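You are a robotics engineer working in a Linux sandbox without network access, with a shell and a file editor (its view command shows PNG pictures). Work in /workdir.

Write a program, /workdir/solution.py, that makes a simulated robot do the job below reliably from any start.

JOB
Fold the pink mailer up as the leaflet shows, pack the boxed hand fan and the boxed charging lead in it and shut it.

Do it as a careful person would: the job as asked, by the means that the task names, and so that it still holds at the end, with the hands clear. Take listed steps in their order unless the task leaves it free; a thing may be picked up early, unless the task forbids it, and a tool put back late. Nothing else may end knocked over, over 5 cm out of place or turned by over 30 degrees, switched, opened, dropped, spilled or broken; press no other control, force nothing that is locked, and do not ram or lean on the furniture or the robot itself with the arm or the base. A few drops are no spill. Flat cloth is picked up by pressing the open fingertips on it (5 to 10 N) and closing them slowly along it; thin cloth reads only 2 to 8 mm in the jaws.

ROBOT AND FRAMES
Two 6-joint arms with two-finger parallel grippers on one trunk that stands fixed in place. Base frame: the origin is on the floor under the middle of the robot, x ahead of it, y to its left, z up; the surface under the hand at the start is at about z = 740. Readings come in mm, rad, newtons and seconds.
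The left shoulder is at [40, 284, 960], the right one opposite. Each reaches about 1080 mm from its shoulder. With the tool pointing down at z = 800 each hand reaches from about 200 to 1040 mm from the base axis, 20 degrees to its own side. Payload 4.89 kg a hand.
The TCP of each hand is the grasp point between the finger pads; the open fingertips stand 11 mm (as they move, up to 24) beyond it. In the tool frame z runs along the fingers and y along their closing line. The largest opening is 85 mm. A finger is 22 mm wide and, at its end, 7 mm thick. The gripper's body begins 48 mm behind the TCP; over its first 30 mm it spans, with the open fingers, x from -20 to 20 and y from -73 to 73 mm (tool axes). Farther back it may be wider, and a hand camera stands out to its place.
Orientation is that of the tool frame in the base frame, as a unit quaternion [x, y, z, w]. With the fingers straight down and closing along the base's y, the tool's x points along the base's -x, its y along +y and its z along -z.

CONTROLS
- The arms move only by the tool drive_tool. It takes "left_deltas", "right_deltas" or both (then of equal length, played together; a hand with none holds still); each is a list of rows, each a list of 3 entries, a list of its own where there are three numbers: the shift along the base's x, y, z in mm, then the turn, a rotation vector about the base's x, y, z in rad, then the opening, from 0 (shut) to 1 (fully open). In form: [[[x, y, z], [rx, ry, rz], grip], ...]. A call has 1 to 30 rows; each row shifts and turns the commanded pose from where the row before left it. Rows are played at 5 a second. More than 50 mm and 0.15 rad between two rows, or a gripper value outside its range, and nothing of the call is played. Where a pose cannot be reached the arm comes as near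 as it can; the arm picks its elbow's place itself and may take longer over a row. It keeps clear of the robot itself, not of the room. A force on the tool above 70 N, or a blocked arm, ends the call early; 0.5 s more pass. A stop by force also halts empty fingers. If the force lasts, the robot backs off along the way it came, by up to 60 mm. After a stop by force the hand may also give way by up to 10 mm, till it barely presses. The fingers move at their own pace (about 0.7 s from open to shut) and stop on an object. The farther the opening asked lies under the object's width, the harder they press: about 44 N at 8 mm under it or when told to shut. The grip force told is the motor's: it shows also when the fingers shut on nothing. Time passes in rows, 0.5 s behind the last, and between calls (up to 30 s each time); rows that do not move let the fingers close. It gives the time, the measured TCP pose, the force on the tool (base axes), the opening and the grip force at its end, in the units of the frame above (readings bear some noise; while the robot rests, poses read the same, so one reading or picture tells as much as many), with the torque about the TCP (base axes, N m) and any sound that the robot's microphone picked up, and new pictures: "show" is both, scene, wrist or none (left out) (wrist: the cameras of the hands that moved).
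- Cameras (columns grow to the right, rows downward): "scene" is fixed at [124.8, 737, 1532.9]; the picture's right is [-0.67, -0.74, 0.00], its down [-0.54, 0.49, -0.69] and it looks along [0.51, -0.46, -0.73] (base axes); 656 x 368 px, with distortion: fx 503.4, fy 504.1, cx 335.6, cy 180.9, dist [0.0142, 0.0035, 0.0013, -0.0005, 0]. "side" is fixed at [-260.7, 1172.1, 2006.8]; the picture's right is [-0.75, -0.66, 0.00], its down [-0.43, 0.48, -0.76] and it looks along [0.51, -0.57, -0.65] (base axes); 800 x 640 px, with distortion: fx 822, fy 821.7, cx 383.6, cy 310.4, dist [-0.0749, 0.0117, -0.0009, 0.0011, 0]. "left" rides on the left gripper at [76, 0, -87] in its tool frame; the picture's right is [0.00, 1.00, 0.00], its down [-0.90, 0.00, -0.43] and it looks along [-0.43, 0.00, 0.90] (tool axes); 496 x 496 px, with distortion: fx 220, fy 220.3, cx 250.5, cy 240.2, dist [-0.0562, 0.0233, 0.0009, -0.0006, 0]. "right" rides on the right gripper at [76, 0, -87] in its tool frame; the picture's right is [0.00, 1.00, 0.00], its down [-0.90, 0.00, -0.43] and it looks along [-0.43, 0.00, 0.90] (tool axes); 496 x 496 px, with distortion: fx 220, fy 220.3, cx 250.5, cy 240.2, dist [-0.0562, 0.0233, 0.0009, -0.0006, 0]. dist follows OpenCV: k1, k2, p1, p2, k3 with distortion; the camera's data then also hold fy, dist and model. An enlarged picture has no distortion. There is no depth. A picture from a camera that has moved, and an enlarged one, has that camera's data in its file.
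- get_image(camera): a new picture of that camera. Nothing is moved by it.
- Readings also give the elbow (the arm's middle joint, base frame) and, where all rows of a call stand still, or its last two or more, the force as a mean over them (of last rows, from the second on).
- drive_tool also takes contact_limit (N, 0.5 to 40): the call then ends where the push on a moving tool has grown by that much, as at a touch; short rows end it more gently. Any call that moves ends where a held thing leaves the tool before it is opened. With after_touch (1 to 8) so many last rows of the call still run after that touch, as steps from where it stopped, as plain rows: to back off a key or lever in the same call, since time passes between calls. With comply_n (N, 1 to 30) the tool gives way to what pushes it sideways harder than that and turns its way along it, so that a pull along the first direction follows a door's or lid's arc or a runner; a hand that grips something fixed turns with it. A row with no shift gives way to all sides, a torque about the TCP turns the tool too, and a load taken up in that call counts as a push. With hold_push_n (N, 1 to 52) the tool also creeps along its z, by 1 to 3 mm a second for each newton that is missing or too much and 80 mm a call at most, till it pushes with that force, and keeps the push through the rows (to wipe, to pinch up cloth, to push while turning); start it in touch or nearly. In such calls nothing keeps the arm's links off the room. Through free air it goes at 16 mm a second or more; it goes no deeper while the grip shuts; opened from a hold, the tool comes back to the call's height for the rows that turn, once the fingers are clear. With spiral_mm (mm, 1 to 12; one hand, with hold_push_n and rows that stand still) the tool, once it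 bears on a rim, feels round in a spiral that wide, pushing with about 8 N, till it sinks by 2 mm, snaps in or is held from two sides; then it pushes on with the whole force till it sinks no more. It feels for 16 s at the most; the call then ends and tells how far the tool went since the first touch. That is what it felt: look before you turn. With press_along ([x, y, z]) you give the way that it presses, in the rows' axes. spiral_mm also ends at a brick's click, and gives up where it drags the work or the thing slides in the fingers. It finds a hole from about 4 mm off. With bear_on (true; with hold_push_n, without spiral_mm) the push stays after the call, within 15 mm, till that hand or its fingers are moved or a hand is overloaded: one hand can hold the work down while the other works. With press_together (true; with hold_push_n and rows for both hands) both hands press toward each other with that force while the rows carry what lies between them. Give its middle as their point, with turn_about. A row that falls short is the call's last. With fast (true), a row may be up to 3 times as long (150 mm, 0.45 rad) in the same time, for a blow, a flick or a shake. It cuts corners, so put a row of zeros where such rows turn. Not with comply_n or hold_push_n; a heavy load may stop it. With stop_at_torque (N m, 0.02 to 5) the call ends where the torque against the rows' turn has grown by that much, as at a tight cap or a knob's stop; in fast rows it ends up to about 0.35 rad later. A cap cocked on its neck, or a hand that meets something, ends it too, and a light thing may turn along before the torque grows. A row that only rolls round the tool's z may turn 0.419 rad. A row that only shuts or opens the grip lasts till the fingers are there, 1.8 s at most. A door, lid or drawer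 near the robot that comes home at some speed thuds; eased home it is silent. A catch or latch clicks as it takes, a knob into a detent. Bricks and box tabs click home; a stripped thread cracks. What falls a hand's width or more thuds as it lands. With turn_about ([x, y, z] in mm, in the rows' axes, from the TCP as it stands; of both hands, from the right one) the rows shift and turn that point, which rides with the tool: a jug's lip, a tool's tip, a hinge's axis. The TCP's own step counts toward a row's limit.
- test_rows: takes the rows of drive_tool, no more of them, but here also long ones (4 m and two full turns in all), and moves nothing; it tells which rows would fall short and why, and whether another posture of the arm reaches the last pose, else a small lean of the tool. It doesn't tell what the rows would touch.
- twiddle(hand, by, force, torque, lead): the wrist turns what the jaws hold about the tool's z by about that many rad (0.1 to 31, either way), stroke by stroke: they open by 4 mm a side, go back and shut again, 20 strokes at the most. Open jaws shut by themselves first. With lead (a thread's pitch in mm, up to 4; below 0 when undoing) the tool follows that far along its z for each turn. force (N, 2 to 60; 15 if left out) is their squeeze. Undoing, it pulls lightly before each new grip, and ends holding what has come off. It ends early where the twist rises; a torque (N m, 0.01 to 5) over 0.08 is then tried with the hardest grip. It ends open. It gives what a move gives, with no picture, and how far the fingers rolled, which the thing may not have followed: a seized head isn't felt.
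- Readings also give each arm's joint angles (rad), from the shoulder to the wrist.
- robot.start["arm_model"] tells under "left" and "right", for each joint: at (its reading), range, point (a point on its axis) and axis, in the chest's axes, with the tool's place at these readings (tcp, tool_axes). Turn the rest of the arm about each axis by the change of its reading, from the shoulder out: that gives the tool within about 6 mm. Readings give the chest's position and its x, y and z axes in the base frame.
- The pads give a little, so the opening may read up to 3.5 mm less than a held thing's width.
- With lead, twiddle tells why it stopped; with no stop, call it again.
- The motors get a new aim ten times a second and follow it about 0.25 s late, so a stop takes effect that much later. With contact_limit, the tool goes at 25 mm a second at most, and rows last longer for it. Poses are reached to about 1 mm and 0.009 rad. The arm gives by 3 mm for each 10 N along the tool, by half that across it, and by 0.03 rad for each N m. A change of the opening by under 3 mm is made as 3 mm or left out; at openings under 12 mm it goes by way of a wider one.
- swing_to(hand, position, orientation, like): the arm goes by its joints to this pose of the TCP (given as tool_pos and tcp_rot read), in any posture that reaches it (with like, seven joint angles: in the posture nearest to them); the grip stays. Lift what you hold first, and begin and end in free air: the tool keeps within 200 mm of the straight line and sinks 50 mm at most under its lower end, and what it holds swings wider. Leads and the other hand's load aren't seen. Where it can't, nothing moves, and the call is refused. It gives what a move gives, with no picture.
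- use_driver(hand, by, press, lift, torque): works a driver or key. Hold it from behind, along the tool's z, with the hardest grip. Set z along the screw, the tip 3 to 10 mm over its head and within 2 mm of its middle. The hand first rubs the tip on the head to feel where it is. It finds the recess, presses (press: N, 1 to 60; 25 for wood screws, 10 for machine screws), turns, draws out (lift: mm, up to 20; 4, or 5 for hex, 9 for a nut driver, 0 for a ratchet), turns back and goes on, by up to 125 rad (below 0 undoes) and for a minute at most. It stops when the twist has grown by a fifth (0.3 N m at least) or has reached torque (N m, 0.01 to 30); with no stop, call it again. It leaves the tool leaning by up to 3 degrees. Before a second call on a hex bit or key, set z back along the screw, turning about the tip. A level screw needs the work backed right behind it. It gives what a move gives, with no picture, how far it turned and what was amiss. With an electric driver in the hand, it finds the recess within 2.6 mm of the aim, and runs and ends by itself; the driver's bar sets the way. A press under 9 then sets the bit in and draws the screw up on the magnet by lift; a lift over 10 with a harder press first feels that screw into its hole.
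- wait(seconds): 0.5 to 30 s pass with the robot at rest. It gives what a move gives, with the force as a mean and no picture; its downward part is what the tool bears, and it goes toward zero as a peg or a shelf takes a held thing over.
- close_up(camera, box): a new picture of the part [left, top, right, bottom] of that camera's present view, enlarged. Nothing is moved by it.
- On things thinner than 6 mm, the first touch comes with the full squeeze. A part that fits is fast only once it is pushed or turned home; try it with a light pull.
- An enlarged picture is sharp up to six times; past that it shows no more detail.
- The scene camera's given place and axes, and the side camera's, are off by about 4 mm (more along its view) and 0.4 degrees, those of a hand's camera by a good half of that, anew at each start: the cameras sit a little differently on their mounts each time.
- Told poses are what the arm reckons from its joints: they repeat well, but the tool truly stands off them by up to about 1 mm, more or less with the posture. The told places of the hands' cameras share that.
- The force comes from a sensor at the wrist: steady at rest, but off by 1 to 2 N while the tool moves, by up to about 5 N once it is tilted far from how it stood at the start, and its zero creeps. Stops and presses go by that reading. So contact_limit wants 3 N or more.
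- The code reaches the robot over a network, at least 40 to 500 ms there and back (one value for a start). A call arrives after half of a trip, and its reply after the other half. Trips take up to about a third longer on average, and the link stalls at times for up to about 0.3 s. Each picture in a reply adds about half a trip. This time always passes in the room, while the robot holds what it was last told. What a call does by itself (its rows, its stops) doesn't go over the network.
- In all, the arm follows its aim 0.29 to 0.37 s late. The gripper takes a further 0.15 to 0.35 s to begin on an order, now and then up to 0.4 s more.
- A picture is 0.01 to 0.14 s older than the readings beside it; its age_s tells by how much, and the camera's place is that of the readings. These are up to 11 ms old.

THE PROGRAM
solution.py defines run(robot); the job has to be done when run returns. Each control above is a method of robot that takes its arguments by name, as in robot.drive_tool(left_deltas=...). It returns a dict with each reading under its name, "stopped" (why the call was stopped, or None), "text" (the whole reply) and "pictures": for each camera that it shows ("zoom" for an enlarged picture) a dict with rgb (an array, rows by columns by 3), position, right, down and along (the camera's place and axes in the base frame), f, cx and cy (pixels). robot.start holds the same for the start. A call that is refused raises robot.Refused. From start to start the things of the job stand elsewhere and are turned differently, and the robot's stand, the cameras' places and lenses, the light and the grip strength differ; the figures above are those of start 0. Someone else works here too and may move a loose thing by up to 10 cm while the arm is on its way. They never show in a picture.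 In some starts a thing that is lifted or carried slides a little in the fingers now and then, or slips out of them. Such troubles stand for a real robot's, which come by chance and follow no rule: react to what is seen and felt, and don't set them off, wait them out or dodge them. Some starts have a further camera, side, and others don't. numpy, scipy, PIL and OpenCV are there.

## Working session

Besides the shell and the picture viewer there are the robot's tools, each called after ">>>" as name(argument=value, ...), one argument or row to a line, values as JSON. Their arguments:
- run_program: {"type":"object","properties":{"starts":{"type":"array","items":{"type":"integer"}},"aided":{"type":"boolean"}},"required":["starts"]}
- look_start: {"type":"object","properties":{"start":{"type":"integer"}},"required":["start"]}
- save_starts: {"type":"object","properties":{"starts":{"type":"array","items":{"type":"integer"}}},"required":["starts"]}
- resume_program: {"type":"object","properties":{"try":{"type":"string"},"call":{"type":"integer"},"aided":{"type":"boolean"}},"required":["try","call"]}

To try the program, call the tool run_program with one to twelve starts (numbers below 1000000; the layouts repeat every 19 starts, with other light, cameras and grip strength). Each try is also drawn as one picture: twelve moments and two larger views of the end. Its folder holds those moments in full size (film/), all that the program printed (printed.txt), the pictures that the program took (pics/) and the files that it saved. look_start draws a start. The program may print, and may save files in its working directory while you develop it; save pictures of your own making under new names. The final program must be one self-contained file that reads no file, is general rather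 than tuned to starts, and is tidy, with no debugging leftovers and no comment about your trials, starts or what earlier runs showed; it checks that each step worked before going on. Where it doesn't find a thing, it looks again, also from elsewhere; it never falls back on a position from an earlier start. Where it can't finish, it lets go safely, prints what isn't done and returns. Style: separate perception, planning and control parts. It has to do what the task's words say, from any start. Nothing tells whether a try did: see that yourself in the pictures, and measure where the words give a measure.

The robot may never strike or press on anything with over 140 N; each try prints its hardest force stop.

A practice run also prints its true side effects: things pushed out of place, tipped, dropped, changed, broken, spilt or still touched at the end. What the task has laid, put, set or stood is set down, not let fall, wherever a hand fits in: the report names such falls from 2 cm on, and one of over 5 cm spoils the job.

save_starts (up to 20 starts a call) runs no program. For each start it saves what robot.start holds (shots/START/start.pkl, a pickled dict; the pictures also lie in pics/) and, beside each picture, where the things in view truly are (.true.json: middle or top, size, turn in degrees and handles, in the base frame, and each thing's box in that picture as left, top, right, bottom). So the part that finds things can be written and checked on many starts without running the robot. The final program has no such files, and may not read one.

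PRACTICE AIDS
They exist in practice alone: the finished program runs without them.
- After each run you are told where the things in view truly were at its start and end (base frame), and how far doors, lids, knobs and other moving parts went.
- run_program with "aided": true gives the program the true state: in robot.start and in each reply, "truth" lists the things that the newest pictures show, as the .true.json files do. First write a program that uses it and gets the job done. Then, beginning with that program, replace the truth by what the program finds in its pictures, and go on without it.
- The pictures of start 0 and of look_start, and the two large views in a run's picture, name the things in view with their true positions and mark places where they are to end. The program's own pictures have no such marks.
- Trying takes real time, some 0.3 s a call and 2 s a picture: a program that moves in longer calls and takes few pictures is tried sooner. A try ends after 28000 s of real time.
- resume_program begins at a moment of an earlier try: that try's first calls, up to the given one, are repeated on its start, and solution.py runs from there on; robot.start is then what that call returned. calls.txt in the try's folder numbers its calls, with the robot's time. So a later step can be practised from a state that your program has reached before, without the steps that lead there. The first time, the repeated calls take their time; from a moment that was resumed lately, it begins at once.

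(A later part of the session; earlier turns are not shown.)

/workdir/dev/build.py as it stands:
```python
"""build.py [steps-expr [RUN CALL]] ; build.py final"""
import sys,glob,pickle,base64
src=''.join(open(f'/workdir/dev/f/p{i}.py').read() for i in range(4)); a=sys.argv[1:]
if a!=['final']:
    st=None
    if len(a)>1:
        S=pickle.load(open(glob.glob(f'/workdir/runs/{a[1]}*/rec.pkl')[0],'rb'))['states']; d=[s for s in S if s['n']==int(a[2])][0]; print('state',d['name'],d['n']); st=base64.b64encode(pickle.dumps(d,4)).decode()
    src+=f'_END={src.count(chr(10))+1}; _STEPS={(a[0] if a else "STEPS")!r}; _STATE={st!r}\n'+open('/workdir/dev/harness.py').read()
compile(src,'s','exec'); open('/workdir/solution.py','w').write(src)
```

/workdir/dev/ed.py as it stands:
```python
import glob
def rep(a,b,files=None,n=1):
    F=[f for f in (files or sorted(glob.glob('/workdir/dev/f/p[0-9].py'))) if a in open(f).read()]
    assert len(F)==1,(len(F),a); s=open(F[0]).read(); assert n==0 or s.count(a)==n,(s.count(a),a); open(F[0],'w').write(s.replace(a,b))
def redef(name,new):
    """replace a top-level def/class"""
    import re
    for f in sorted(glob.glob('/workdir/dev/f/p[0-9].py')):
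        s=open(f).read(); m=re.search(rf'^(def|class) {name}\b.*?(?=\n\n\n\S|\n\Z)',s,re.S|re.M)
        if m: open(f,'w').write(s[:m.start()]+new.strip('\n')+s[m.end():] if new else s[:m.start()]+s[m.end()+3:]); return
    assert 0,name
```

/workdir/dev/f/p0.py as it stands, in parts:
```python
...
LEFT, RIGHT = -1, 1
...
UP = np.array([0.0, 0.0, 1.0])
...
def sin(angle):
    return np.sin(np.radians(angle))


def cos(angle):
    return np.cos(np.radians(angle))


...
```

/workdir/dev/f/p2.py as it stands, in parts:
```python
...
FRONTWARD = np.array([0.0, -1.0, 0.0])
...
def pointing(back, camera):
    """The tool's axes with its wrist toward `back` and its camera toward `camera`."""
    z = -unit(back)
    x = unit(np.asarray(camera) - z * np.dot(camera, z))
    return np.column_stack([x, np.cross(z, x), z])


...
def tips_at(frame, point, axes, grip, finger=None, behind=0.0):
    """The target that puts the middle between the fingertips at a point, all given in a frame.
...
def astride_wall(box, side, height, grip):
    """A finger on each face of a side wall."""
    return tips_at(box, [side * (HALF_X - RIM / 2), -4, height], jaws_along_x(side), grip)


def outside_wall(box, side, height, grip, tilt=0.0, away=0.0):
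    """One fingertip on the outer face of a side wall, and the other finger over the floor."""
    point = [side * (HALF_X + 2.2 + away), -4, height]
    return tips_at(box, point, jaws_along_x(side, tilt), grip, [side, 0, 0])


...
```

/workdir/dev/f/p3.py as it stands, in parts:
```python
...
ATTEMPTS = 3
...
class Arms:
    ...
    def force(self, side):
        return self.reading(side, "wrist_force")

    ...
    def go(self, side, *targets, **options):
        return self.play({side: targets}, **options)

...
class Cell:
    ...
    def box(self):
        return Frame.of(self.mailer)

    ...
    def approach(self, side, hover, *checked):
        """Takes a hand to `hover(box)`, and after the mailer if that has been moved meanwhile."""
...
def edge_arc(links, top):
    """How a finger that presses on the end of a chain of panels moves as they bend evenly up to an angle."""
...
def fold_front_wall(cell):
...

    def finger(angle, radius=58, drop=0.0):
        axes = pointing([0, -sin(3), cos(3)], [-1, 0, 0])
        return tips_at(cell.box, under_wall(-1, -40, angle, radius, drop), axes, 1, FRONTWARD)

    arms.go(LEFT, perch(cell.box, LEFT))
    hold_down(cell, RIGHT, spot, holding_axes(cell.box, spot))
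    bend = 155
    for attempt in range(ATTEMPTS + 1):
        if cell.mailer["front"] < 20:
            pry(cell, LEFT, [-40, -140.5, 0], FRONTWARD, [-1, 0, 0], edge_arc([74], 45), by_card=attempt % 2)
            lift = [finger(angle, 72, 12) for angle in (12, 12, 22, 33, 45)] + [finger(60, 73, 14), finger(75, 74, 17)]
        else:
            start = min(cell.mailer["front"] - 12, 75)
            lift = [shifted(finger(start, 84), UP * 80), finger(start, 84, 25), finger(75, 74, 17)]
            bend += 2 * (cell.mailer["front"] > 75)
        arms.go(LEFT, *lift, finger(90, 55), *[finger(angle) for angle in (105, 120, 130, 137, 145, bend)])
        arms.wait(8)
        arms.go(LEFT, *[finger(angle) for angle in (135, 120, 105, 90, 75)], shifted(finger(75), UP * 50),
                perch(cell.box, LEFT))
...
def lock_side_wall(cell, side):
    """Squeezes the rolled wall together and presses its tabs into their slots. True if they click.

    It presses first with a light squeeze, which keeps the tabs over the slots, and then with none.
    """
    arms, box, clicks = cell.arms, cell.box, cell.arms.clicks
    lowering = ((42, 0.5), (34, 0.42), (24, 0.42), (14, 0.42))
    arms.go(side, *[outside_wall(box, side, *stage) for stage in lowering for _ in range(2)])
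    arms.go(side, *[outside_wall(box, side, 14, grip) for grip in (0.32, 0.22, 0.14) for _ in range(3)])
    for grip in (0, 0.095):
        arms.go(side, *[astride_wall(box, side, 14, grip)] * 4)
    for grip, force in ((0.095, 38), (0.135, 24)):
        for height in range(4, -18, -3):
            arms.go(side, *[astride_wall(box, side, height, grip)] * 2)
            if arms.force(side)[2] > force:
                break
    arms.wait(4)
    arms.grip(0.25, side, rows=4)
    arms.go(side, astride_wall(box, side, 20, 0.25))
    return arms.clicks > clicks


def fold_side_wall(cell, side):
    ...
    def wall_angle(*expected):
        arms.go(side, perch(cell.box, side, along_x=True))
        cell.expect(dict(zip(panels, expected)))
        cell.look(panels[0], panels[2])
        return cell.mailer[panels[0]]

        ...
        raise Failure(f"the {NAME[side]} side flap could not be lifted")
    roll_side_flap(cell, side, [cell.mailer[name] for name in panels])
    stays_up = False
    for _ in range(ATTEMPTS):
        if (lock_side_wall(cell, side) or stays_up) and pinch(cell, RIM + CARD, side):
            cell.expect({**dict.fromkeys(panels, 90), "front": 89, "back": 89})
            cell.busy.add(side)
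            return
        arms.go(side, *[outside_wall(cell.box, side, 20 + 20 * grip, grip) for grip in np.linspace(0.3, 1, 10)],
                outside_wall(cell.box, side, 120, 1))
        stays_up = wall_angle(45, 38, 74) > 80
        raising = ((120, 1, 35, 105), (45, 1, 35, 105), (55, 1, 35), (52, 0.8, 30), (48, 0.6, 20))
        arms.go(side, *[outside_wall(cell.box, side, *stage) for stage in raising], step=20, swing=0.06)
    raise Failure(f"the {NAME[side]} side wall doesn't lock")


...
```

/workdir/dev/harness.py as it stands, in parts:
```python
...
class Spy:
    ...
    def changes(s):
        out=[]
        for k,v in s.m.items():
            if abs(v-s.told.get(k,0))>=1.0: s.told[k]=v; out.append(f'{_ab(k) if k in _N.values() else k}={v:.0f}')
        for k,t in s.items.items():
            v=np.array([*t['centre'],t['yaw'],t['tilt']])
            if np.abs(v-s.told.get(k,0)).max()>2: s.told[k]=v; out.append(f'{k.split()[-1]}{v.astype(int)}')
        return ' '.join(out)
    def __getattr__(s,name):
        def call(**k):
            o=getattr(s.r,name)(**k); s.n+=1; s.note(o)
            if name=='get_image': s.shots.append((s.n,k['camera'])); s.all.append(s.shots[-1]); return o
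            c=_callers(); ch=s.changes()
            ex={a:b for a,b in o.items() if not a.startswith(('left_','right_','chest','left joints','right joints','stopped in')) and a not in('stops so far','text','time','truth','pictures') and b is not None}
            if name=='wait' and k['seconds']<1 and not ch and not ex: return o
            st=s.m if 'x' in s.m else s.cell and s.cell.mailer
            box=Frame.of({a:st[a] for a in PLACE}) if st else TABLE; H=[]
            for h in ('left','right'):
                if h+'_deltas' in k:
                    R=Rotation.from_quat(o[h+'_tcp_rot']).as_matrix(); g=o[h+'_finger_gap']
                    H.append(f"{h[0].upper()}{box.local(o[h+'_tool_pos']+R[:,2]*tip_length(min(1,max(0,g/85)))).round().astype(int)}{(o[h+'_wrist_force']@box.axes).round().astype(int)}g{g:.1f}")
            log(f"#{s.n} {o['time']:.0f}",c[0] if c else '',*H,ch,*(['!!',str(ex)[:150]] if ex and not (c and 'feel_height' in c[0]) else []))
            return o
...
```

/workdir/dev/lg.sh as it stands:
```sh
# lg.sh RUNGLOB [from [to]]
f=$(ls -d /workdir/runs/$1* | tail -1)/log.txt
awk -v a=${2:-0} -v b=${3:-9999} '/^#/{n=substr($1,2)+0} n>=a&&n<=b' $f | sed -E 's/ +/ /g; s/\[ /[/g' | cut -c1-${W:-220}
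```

```bash
cd /workdir; W=130 bash dev/lg.sh 048 | grep -vE "g[0-9.]+ $"
```

```text
== roll the side walls over after #147
== fold_side_wall 1 after #147
#148 263 approach:976 R[228 2 92][0 0 0]g85.3 x=604 y=172 yaw=-90 z=742 lF=90 rI=22 F=89 lB=89 rR=2 rW=33 B=88 rB=88 rF=90 L=-8 T=
 look#151 approach:977 x1 n112 s0.73 [0.5 -1.4 0.4] 0.2s
#152 267 feel_height:1059 R[228 1 5][-1 0 1]g85.3 rI=21 rW=4
#153 270 feel_height:1060 R[228 2 2][-1 1 1]g85.3 rW=2
#156 274 pry:1093 R[188 1 62][2 0 1]g85.3 rI=32 rR=6 rW=15
#157 276 pry:1094 R[229 2 6][0 1 1]g85.3 rI=21 rR=2 rW=5
#158 279 lift_side_flap:1266 R[65 1 130][1 0 1]g42.5 rI=35 rR=9 rW=84
#159 281 lift_side_flap:1268 R[193 1 93][0 1 -1]g42.5 rI=22 rR=2 rW=37
 look#163 wall_angle:1319 x1 n177 s0.82 [0.8 -1.3 0.4] rW=38/37 rI=20/22 0.5s
== roll_side_flap 1 after #163
#165 290 roll_side_flap:1287 R[113 -3 91][3 1 0]g59.0 rI=36 rR=10 rW=90 rB=90
#166 292 roll_side_flap:1287 R[90 -3 40][0 1 2]g51.5 rI=46 rR=84 B=86
#167 294 fold_side_wall:1331 R[95 -3 33][-2 1 1]g33.1 rI=52 rR=99 !! {'stopped': 'stopped in row 7 (right hand): the held thing le
#168 297 fold_side_wall:1331 R[100 -3 17][-6 -1 1]g21.2 rI=88 rR=81 rW=89
#169 298 fold_side_wall:1331 R[102 -3 20][-10 1 -1]g20.2 z=744 lW=-1 lI=1 rI=95 rR=76
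#170 301 fold_side_wall:1335 R[73 -3 120][1 1 0]g85.3 y=176 z=779 tilt=14 lW=7 lR=4 lI=4 rI=52 rR=54 rW=68 rB=89
#171 303 wall_angle:1317 R[216 21 190][-1 0 0]g85.3 x=605 y=172 z=742 tilt=0 lW=-0 lR=-0 lI=1 rW=50
 look#174 wall_angle:1319 x1 n144 s0.67 [-0.1 -1.5 0.4] rW=48/50 rI=67/51 0.5s
#175 310 fold_side_wall:1339 R[89 -4 57][1 0 1]g50.8 rI=54 rR=59 rW=87
#176 313 lock_side_wall:1297 R[95 -4 15][1 -2 4]g34.6 z=741 rI=75 rR=83 rW=90 rB=90
#177 316 lock_side_wall:1298 R[106 -4 15][-1 0 1]g11.9 z=742 rI=109 rR=69 !! {'stopped': 'stopped in row 9 (right hand): the held 
#179 319 lock_side_wall:1300 R[106 -4 14][-2 1 0]g9.4 rR=70
#180 321 lock_side_wall:1300 R[106 -4 14][-2 -3 0]g9.4 rI=104 rR=77
#181 322 lock_side_wall:1303 R[106 -3 6][-1 1 7]g9.4 z=741 rI=99 rR=81 B=87 !! {'heard': 'click, click'}
#184 325 lock_side_wall:1303 R[106 -2 5][2 -4 22]g9.4 z=742 rI=92 rR=88
#185 326 lock_side_wall:1303 R[106 -2 5][1 -2 26]g9.4 rI=91 rR=89
#186 327 lock_side_wall:1303 R[106 -2 4][3 -4 33]g9.4 rI=88 rR=92
#187 328 lock_side_wall:1303 R[106 -2 4][4 -6 39]g9.4 rI=86 rR=94
#193 339 lock_side_wall:1306 
 look#200 wall_angle:1319 x1 n148 s0.69 [0.2 -1.4 0.5] rW=90/90 rI=74/86 0.4s
#201 355 fold_side_wall:1339 R[88 -3 57][1 0 -1]g50.8 rR=93
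#202 358 lock_side_wall:1297 R[95 -3 14][0 0 1]g36.0 rI=87
#203 360 lock_side_wall:1298 R[106 -3 15][0 0 -1]g11.9 rR=92
#204 362 lock_side_wall:1300 R[106 -3 14][-1 0 0]g9.4 rI=88
#205 364 lock_side_wall:1300 R[106 -3 14][-4 1 1]g9.4 rI=90 rR=91
#211 371 lock_side_wall:1303 R[106 -2 5][3 -4 33]g9.4 rI=88 rR=92
#212 372 lock_side_wall:1303 R[106 -3 5][4 -6 40]g9.4 yaw=-89
#214 374 lock_side_wall:1303 R[106 -2 5][0 0 7]g11.5 yaw=-90
#218 382 lock_side_wall:1306 yaw=-89
#222 389 let_go:1023 L[-215 2 75][0 -1 0]g85.3 y=171 !! {'stopped': 'stopped in row 3 (left hand): the held thing left the tool; t
#223 390 let_go:1023 L[-214 0 105][1 0 0]g85.3 x=606
#224 391 settle:862 x=605 yaw=-90
#225 393 fold_side_walls:1346 L[-235 -7 110][0 0 -1]g85.3 yaw=-89
== fold_side_wall -1 after #225
 look#229 approach:977 x1 n107 s0.64 [-0. -1.2 -0.7] 0.2s
#230 400 feel_height:1059 L[-225 1 7][0 0 0]g85.3 x=606
#231 403 feel_height:1060 L[-225 2 2][0 0 1]g85.3 x=605
#232 405 pry:1089 L[-220 2 2][-8 -1 1]g85.3 x=606 y=169 z=741
#233 406 pry:1092 L[-220 2 2][-10 0 0]g85.3 y=168
#234 407 pry:1093 L[-189 -1 63][-6 -1 3]g85.7 y=169 yaw=-90 z=742 lR=19 lI=35
#235 409 pry:1094 L[-224 3 6][-1 -1 0]g85.3 x=605 y=171 yaw=-89 lR=4 lI=11
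#236 412 lift_side_flap:1266 L[-60 1 131][-1 0 2]g42.5 lW=80 lR=19 lI=32
#237 413 lift_side_flap:1268 L[-189 2 93][0 -1 1]g42.5 z=741 lW=36 lR=7 lI=15
#238 415 wall_angle:1317 L[-214 23 190][0 -1 0]g85.3 z=742
 look#241 wall_angle:1319 x1 n157 s0.73 [0. 0.1 -0.7] lW=36/36? lI=17/15 0.5s
== roll_side_flap -1 after #241
#242 420 roll_side_flap:1284 L[-237 -1 60][1 -1 2]g59.0 z=741 lW=35
#243 422 roll_side_flap:1287 L[-111 -2 91][-2 0 1]g59.8 z=742 lW=90 lR=17 lI=27 lB=90
#244 425 roll_side_flap:1287 L[-88 -4 41][0 0 2]g51.5 yaw=-90 lR=98 lI=29
#245 428 lock_side_wall:1297 L[-94 -4 15][0 0 2]g35.6 y=170 lI=58 !! {'stopped': 'stopped in row 9 (left hand): the held thing lef
#246 429 lock_side_wall:1297 L[-94 -5 15][-1 -1 5]g35.6 x=606
#247 432 lock_side_wall:1298 L[-103 -4 16][4 -3 6]g14.0 y=172 lR=70 lI=105
#248 434 lock_side_wall:1300 L[-105 -5 16][1 -2 6]g9.4 y=171 lI=110
#249 436 lock_side_wall:1300 L[-105 -5 14][2 0 0]g9.7 lR=81 lI=99 B=88 !! {'heard': 'click, click'}
#252 440 lock_side_wall:1303 L[-105 -4 6][2 1 16]g9.4 lR=82 lI=98
#253 441 lock_side_wall:1303 L[-105 -4 5][2 -1 22]g9.4 lR=87 lI=94
#254 442 lock_side_wall:1303 L[-105 -3 5][1 -6 29]g9.4 lR=90 lI=91
#255 443 lock_side_wall:1303 L[-105 -3 4][1 -8 37]g9.4 lR=93 lI=88
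#256 444 lock_side_wall:1303 L[-105 -3 4][1 -9 42]g9.4 lR=94 lI=86
#262 454 lock_side_wall:1306 
#263 457 lock_side_wall:1307 L[-106 -3 5][0 0 1]g20.9 y=170
#265 460 pinch:1030 L[-105 -5 20][1 -1 0]g9.7 y=171
#266 462 let_go:1022 L[-106 -5 21][0 -1 0]g34.6 y=170 lR=93
#269 467 let_go:1022 R[105 -4 22][-1 0 0]g34.6 z=741 rR=90
 look#275 fold_side_walls:1351 x1 n203 s0.91 [-0. -0.3 0.5] L=-8/-8? 0.4s
```

```bash
cd /workdir/dev; python3 - <<'E'
from ed import *
rep('''    for grip, force in ((0.095, 38), (0.135, 24)):
        for height in range(4, -18, -3):
            arms.go(side, *[astride_wall(box, side, height, grip)] * 2)
            if arms.force(side)[2] > force:
''','''    for grip in (0.095, 0.135):
        for height in range(4, -18, -3):
            arms.go(side, *[astride_wall(box, side, height, grip)] * 2)
            if arms.force(side)[2] > (24 if arms.clicks > clicks else 38):
''')
rep('''        arms.go(side, *[outside_wall(cell.box, side, 20 + 20 * grip, grip) for grip in np.linspace(0.3, 1, 10)],
                outside_wall(cell.box, side, 120, 1))
        stays_up = wall_angle(45, 38, 74) > 80
        raising = ((120, 1, 35, 105), (45, 1, 35, 105), (55, 1, 35), (52, 0.8, 30), (48, 0.6, 20))
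        arms.go(side, *[outside_wall(cell.box, side, *stage) for stage in raising], step=20, swing=0.06)
''','''        way_out = ((30, 0.42), (48, 0.6, 20), (52, 0.8, 30), (55, 1, 35), (45, 1, 35, 105), (120, 1, 35, 105))
        arms.go(side, *[outside_wall(cell.box, side, *stage) for stage in way_out], step=20, swing=0.06)
        stays_up = wall_angle(45, 50, 60) > 80
        arms.go(side, *[outside_wall(cell.box, side, *stage) for stage in way_out[:0:-1]], step=20, swing=0.06)
''')
E
cd ..; W=130 bash dev/lg.sh 045_start3 14 72 | grep -v approach; W=130 bash dev/lg.sh 045_start9 20 31;  W=130 bash dev/lg.sh 045_start1 20 27; W=130 bash dev/lg.sh 045_start10 20 27
```

```text
#14 26 hold_down:997 R[50 80 10][0 0 0]g85 
#15 28 hold_down:998 R[50 81 7][2 -8 33]g86 
#20 36 feel_height:1048 L[-39 -105 6][0 0 1]g85 
#21 40 feel_height:1049 L[-39 -105 0][-1 0 2]g85 
#22 42 pry:1071 L[-39 -106 15][0 0 0]g85 
#23 43 feel_height:1048 L[-39 -84 10][0 0 0]g85 
#24 46 feel_height:1049 L[-39 -84 5][0 0 0]g85 
#25 48 pry:1076 L[-39 -105 3][0 1 0]g85 
#26 50 pry:1078 L[-38 -97 4][0 -3 4]g85 
#27 51 pry:1081 L[-38 -94 4][0 -3 6]g85 
#28 54 pry:1082 L[-38 -74 53][0 0 0]g85 
#29 55 pry:1083 L[-38 -105 6][0 0 0]g85 
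#30 59 fold_front_wall:1121 L[-39 28 30][0 0 1]g85 
#31 68 fold_front_wall:1122 
#32 72 fold_front_wall:1123 L[-138 -36 190][0 0 0]g85 
 look#35 fold_front_wall:1126 x1 n325 s0.91 [0.5 -1. 0.1] F=1/-0 0.2s
#40 80 pry:1071 L[-39 -105 16][0 0 1]g85 
#41 82 feel_height:1048 L[-40 -84 9][0 0 0]g85 
#42 86 feel_height:1049 L[-40 -83 5][0 0 1]g85 
#43 87 pry:1076 L[-39 -106 2][0 0 1]g85 
#44 90 pry:1078 L[-39 -97 4][1 -3 6]g86 
#45 91 pry:1081 L[-39 -94 4][1 -3 5]g85 
#46 93 pry:1082 L[-40 -73 53][0 0 0]g85 
#47 95 pry:1083 L[-40 -105 6][0 1 0]g85 
#48 99 fold_front_wall:1121 L[-39 28 30][0 0 0]g85 
#49 108 fold_front_wall:1122 
#50 111 fold_front_wall:1123 L[-139 -36 190][0 0 0]g85 
 look#53 fold_front_wall:1126 x1 n327 s0.91 [0.5 -0.9 0.1] F=2/-0 0.2s
#58 121 feel_height:1048 L[-39 -106 6][0 0 0]g85 
#59 125 feel_height:1049 L[-39 -106 0][0 0 0]g85 
#60 127 pry:1078 L[-39 -98 0][0 -11 4]g86 
#61 128 pry:1081 L[-39 -98 0][0 -12 5]g86 
#62 131 pry:1082 L[-40 -79 50][-1 -10 4]g86 F=43
#63 133 pry:1083 L[-40 -105 6][0 0 1]g85 F=16
#64 136 fold_front_wall:1121 L[-39 24 35][1 -12 14]g86 lF=-21 rF=-21 F=146
#65 145 fold_front_wall:1122 lF=-36 rF=-36 F=149
#66 149 fold_front_wall:1123 L[-139 -36 190][0 1 1]g85 lF=-17 rF=-17 F=88
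 look#69 fold_front_wall:1126 x1 n310 s0.88 [0.3 -0.4 -0.2] F=88/88 0.2s
#70 154 let_go:1012 R[51 79 88][0 0 0]g85 
#72 157 fold_front_wall:1129 R[270 -1 189][-1 0 1]g85 
== make room to fold after #72
#20 27 feel_height:1048 L[-39 -103 7][0 0 1]g85 
#21 31 feel_height:1049 L[-40 -103 0][2 -1 2]g85 
#22 32 pry:1071 L[-40 -104 15][0 0 0]g85 
#23 33 feel_height:1048 L[-40 -84 9][0 0 0]g85 
#24 36 feel_height:1049 L[-40 -83 5][1 0 2]g85 
#25 38 pry:1076 L[-39 -104 3][1 -1 0]g85 
#26 40 pry:1078 L[-40 -98 2][-2 -8 1]g85 
#27 40 pry:1081 L[-38 -98 1][0 -13 1]g86 
#28 42 pry:1082 L[-38 -78 54][-3 -9 2]g86 F=44
#29 44 pry:1083 L[-37 -105 6][0 -1 1]g85 F=17
#30 47 fold_front_wall:1121 L[-38 24 35][0 -13 14]g86 lF=-21 F=146 rF=-21
#31 56 fold_front_wall:1122 lF=-36 F=149 rF=-36
#20 32 feel_height:1048 L[-41 -104 7][0 0 1]g85 
#21 35 feel_height:1049 L[-41 -104 2][0 0 3]g85 
#22 37 pry:1078 L[-41 -98 2][0 -8 2]g86 
#23 38 pry:1081 L[-41 -98 2][0 -13 4]g86 
#24 40 pry:1082 L[-41 -76 54][-4 -10 4]g86 F=44
#25 42 pry:1083 L[-41 -105 6][0 0 1]g85 F=17
#26 45 fold_front_wall:1121 L[-39 25 35][-2 -14 14]g86 F=146 lF=-22 rF=-22
#27 54 fold_front_wall:1122 F=150 lF=-42 rF=-42
#20 31 feel_height:1048 L[-41 -105 6][0 0 0]g85 
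#21 34 feel_height:1049 L[-41 -105 0][0 1 1]g85 
#22 36 pry:1078 L[-41 -98 0][0 -6 2]g86 
#23 37 pry:1081 L[-41 -98 0][-2 -13 4]g86 
#24 39 pry:1082 L[-41 -79 51][-1 -10 5]g86 F=43
#25 41 pry:1083 L[-40 -106 7][0 0 0]g85 F=16
#26 44 fold_front_wall:1121 L[-41 24 36][1 -10 14]g86 F=145 lF=-20 rF=-20
#27 53 fold_front_wall:1122 F=148 lF=-29 rF=-29
```

```bash
cd /workdir; sed -n '20,27p;40,43p;58,60p' runs/045_start3/calls.txt | cut -c1-250; ls runs/045_start3; for r in runs/04[35]_*; do echo $r; grep -E "feel_height|pry:" $r/log.txt | sed -E 's/ +/ /g; s/\[ /[/g' | awk '{printf "%s ", $0; if (++n && $0 ~ /pry:(1083|9[0-9][0-9])/) print ""}' | sed -E 's/(feel_height|pry):[0-9]+ [LR]\[-?[0-9]+ -?[0-9]+ /z/g; s/\]g8[0-9]//g; s/\]\[/ f/g; s/ +/ /g' | cut -c1-200 | head -6; done 2>&1 | tail -42; python3 dev/vl.py 045_start3 19
```

```text
20 35.6 s drive_tool
21 40.4 s drive_tool
22 41.7 s drive_tool
23 43.2 s drive_tool
24 46.3 s drive_tool
25 48.0 s drive_tool
26 50.1 s drive_tool
27 51.3 s drive_tool
40 80.5 s drive_tool
41 82.0 s drive_tool
42 85.6 s drive_tool
43 87.3 s drive_tool
58 120.7 s drive_tool
59 124.9 s drive_tool
60 127.2 s drive_tool
calls.txt
film
film.png
log.txt
pics
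printed.txt
rec.pkl
solution.py
#24 34 z53 f-1 -9 2 F=43 
#25 36 z6 f0 0 1 F=16 
#58 90 z7 f0 0 0 #59 93 z2 f0 0 1 #60 95 z2 f2 8 0 
#61 96 z3 f1 9 0 
runs/043_start4
#20 28 z6 f0 0 0 #21 32 z1 f1 -1 1 #22 34 z1 f1 -9 3 
#23 35 z1 f-2 -14 4 
#24 37 z52 f-2 -12 5 F=43 
#25 39 z6 f0 0 0 F=17 
#58 95 z6 f0 0 0 #59 98 z3 f0 -1 0 #60 100 z3 f1 7 0 
#61 101 z3 f0 9 0 
runs/045_start0
#20 27 z6 f0 0 1 #21 29 z3 f0 0 1 #22 31 z2 f-2 -8 4 #23 32 z2 f0 -11 3 #24 33 z54 f-2 -10 4 F=44 #25 35 z6 f0 -1 1 F=16 
#58 85 z7 f0 0 0 #59 88 z3 f-1 0 1 #60 90 z3 f0 5 0 #61 91 z4 f-3 11 0 #62 94 z78 f-1 0 0 T=11 #63 95 z6 f0 0 0 
#132 241 z7 f0 0 1 #133 244 z3 f0 1 2 #134 245 z2 f5 1 2 #135 246 z2 f13 2 2 #136 248 z63 f5 2 4 rR=15 rI=40 #137 250 z6 f0 0 1 rR=-2 rI=14 
#168 300 z5 f0 0 0 #169 303 z3 f0 -1 1 #170 305 z3 f-8 -1 1 x=566 y=147 #171 306 z2 f-11 0 0 #172 308 z63 f-6 0 4 lR=16 lI=38 #173 309 z6 f0 0 0 y=150 lR=1 lI=13 
runs/045_start1
#20 30 z6 f0 0 1 #21 32 z2 f0 0 3 #22 34 z2 f-1 -6 2 #23 36 z1 f-1 -12 3 #24 38 z52 f-2 -8 2 F=43 #25 39 z7 f1 0 0 F=16 
#58 98 z7 f0 0 1 #59 102 z2 f0 0 2 #60 104 z2 f0 8 1 #61 105 z1 f-1 11 1 #62 108 z77 f0 0 0 T=10 #63 110 z6 f0 0 1 
#132 274 z7 f1 0 0 #133 278 z3 f0 1 0 #134 279 z3 f6 2 2 #135 280 z3 f13 1 2 #136 283 z64 f6 3 5 rI=42 rR=14 #137 285 z6 f-1 1 0 rI=15 rR=-1 
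runs/045_start10
#20 31 z6 f0 0 0 #21 34 z0 f0 1 1 #22 36 z0 f0 -6 2 #23 37 z0 f-2 -13 4 #24 39 z51 f-1 -10 5 F=43 #25 41 z7 f0 0 0 F=16 
#58 93 z7 f0 0 0 #59 96 z2 f0 -1 2 #60 98 z2 f1 7 2 #61 99 z2 f0 10 0 #62 101 z78 f0 1 0 T=8 #63 103 z6 f0 0 1 
#132 252 z7 f0 -2 0 #133 256 z2 f0 -1 0 #134 258 z2 f8 0 2 #135 259 z1 f14 0 2 #136 261 z63 f6 -1 4 rI=41 rR=14 #137 262 z6 f0 -1 0 rI=14 rR=-1 
#194 351 z8 f0 -2 5 rI=115 rR=50 rW=-0 #195 353 z8 f1 -2 3 #196 354 z14 f2 -1 0 rI=94 #197 355 z9 f1 -2 2 rI=115 rR=58 #198 359 z5 f1 0 2 rI=122 #199 360 z5 f-3 -1 7 rI=130 rR=48 #200 362 z3 f1 -1 4 r
#236 417 z8 f-1 -1 4 rI=114 rR=49 rW=-0 #237 420 z7 f1 -1 3 rI=119 #238 421 z14 f1 0 0 rI=96 #239 422 z8 f2 -2 2 rI=116 rR=57 #240 425 z5 f1 -2 2 rI=124 #241 427 z5 f-3 -1 7 rI=130 rR=48 #242 428 z4 f
runs/045_start12
#20 32 z7 f0 0 1 #21 35 z2 f0 0 3 #22 37 z2 f0 -8 2 #23 38 z2 f0 -13 4 #24 40 z54 f-4 -10 4 F=44 #25 42 z6 f0 0 1 F=17 
#58 98 z7 f0 0 1 #59 102 z3 f0 0 2 #60 104 z2 f-1 5 0 #61 105 z2 f-2 13 0 #62 107 z79 f-2 7 2 L=11 T=38 #63 109 z6 f0 0 1 L=0 T=13 
#132 270 z7 f0 0 0 #133 273 z2 f0 0 1 #134 275 z2 f7 -1 3 #135 276 z2 f14 -1 4 #136 278 z62 f6 1 5 rI=40 rR=14 #137 280 z6 f0 0 1 rI=15 rR=-1 
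#168 338 z6 f0 1 1 #169 341 z2 f0 1 1 #170 343 z2 f-7 0 2 y=283 #171 344 z2 f-10 0 1 lI=0 #172 346 z63 f-5 1 4 lR=19 lI=35 #173 348 z6 f0 1 1 y=285 lR=4 lI=12 
runs/045_start3
#20 36 z6 f0 0 1 #21 40 z0 f-1 0 2 #22 42 z15 f0 0 0 #23 43 z10 f0 0 0 #24 46 z5 f0 0 0 #25 48 z3 f0 1 0 #26 50 z4 f0 -3 4 #27 51 z4 f0 -3 6 #28 54 z53 f0 0 0 #29 55 z6 f0 0 0 
#40 80 z16 f0 0 1 #41 82 z9 f0 0 0 #42 86 z5 f0 0 1 #43 87 z2 f0 0 1 #44 90 z4 f1 -3 6 #45 91 z4 f1 -3 5 #46 93 z53 f0 0 0 #47 95 z6 f0 1 0 
#58 121 z6 f0 0 0 #59 125 z0 f0 0 0 #60 127 z0 f0 -11 4 #61 128 z0 f0 -12 5 #62 131 z50 f-1 -10 4 F=43 #63 133 z6 f0 0 1 F=16 
#96 196 z7 f0 0 1 #97 199 z2 f0 0 2 #98 202 z2 f-1 6 0 #99 203 z2 f-1 10 0 #100 205 z77 f0 0 1 x=604 T=10 #101 207 z6 f0 0 1 
#170 377 z7 f0 0 1 #171 381 z3 f0 0 0 #172 383 z2 f7 0 2 #173 384 z2 f13 0 3 #174 386 z63 f5 1 4 rI=39 rR=15 #175 388 z6 f0 -1 0 rI=14 rR=-0 
#206 451 z6 f1 0 1 #207 455 z2 f0 0 2 #208 457 z2 f-3 -1 3 #209 458 z2 f-9 0 2 #210 461 z63 f-4 -1 4 lR=18 lI=35 #211 463 z6 f0 0 1 lR=3 lI=12 
runs/045_start9
#20 27 z7 f0 0 1 #21 31 z0 f2 -1 2 #22 32 z15 f0 0 0 #23 33 z9 f0 0 0 #24 36 z5 f1 0 2 #25 38 z3 f1 -1 0 #26 40 z2 f-2 -8 1 #27 40 z1 f0 -13 1 #28 42 z54 f-3 -9 2 F=44 #29 44 z6 f0 -1 1 F=17 
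#62 92 z6 f0 0 0 #63 96 z2 f0 0 1 #64 97 z2 f0 5 1 #65 98 z2 f-1 12 0 #66 100 z78 f0 0 0 x=603 yaw=-89 T=12 #67 102 z7 f0 -1 0 
#136 245 z7 f-1 0 1 #137 248 z2 f0 1 1 #138 250 z2 f6 2 2 #139 251 z2 f12 1 2 #140 252 z63 f5 2 4 rI=40 rR=14 #141 254 z6 f0 0 1 rI=14 rR=-1 
```

View /workdir/pics/a.png

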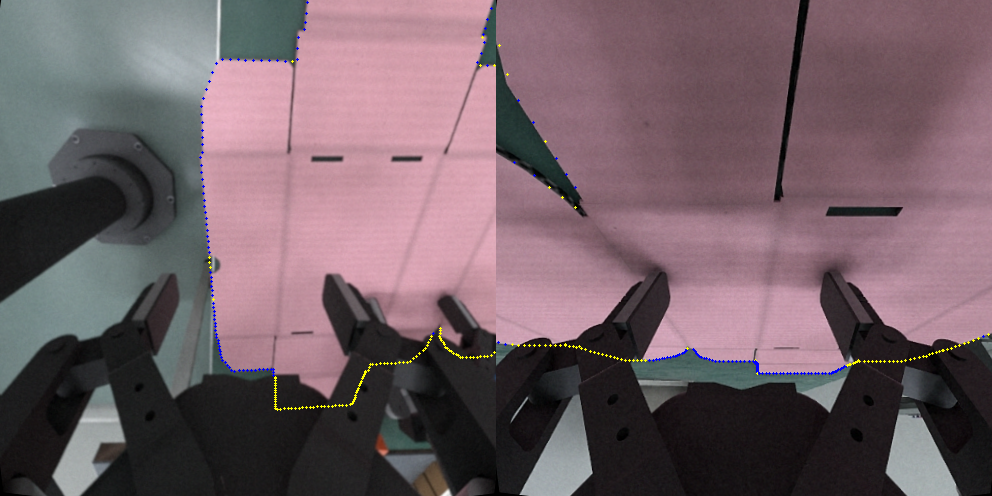

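```bash
cd /workdir/dev; python3 - <<'E'
from ed import *
redef('feel_height','')
redef('pry','''
def pry(cell, side, edge, outward, camera, arc, raised=0.0):
    """Kinks up a free edge of the blank, by a fingertip's friction on it, so that a finger fits under.

    `arc` lists how the edge moves as it rises: (outward, up). The finger feels for the table and
    works `raised` above that touch. It ends low beside the edge.
    """
    arms, outward = cell.arms, np.array(outward, float)
    axes = pointing(outward * sin(3) + UP * cos(3), camera)

    def finger(out, height):
        return tips_at(cell.box, edge + outward * out + UP * height, axes, 1, outward)

    cell.approach(side, lambda box: finger(7, 90))
    arms.go(side, finger(7, 10), finger(7, 4))
    for _ in range(ATTEMPTS):
        arms.go(side, finger(7, -4), step=0.5, contact_limit=3)
        touch = arms.aim[side].position[2] - finger(7, 0).position[2]
        if touch < 1.8:
            break
    level = touch - 0.7 + raised
    free = arms.force(side)
    arms.go(side, finger(6, level), finger(-2, level), step=2)
    push = (arms.force(side) - free) @ cell.box.axes @ outward
    depth = 2 + np.clip((13 - push) / 3, 0, 4)
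    arms.go(side, finger(-depth, level))
    arms.go(side, *[finger(out - depth, level + 0.4 + up) for out, up in arc])
    arms.go(side, finger(8, arc[-1][1] + 4), finger(8, 10), finger(7, 4))
''')
rep('''            pry(cell, LEFT, [-40, -140.5, 0], FRONTWARD, [-1, 0, 0], edge_arc([74], 45), by_card=attempt % 2)
''','''            # Beyond the table's edge it is the other finger that touches, on the card and too low.
            raised = 1.5 * (attempt % 2)
            pry(cell, LEFT, [-40, -140.5, 0], FRONTWARD, [-1, 0, 0], edge_arc([74], 45), raised)
''')
rep('''    for attempt in range(ATTEMPTS + 1):
        if cell.mailer["front"]''','''    for attempt in range(2 * ATTEMPTS):
        if cell.mailer["front"]''')
E
sed -i "s/'feel_height' in c\[0\]/'contact_limit' in k and 'pry' in c[0]/; s/abs(v-s.told.get(k,0))>=1.0/abs(v-s.told.get(k,0))>=1.5/" harness.py
python3 build.py
```

```text
(no output)
```

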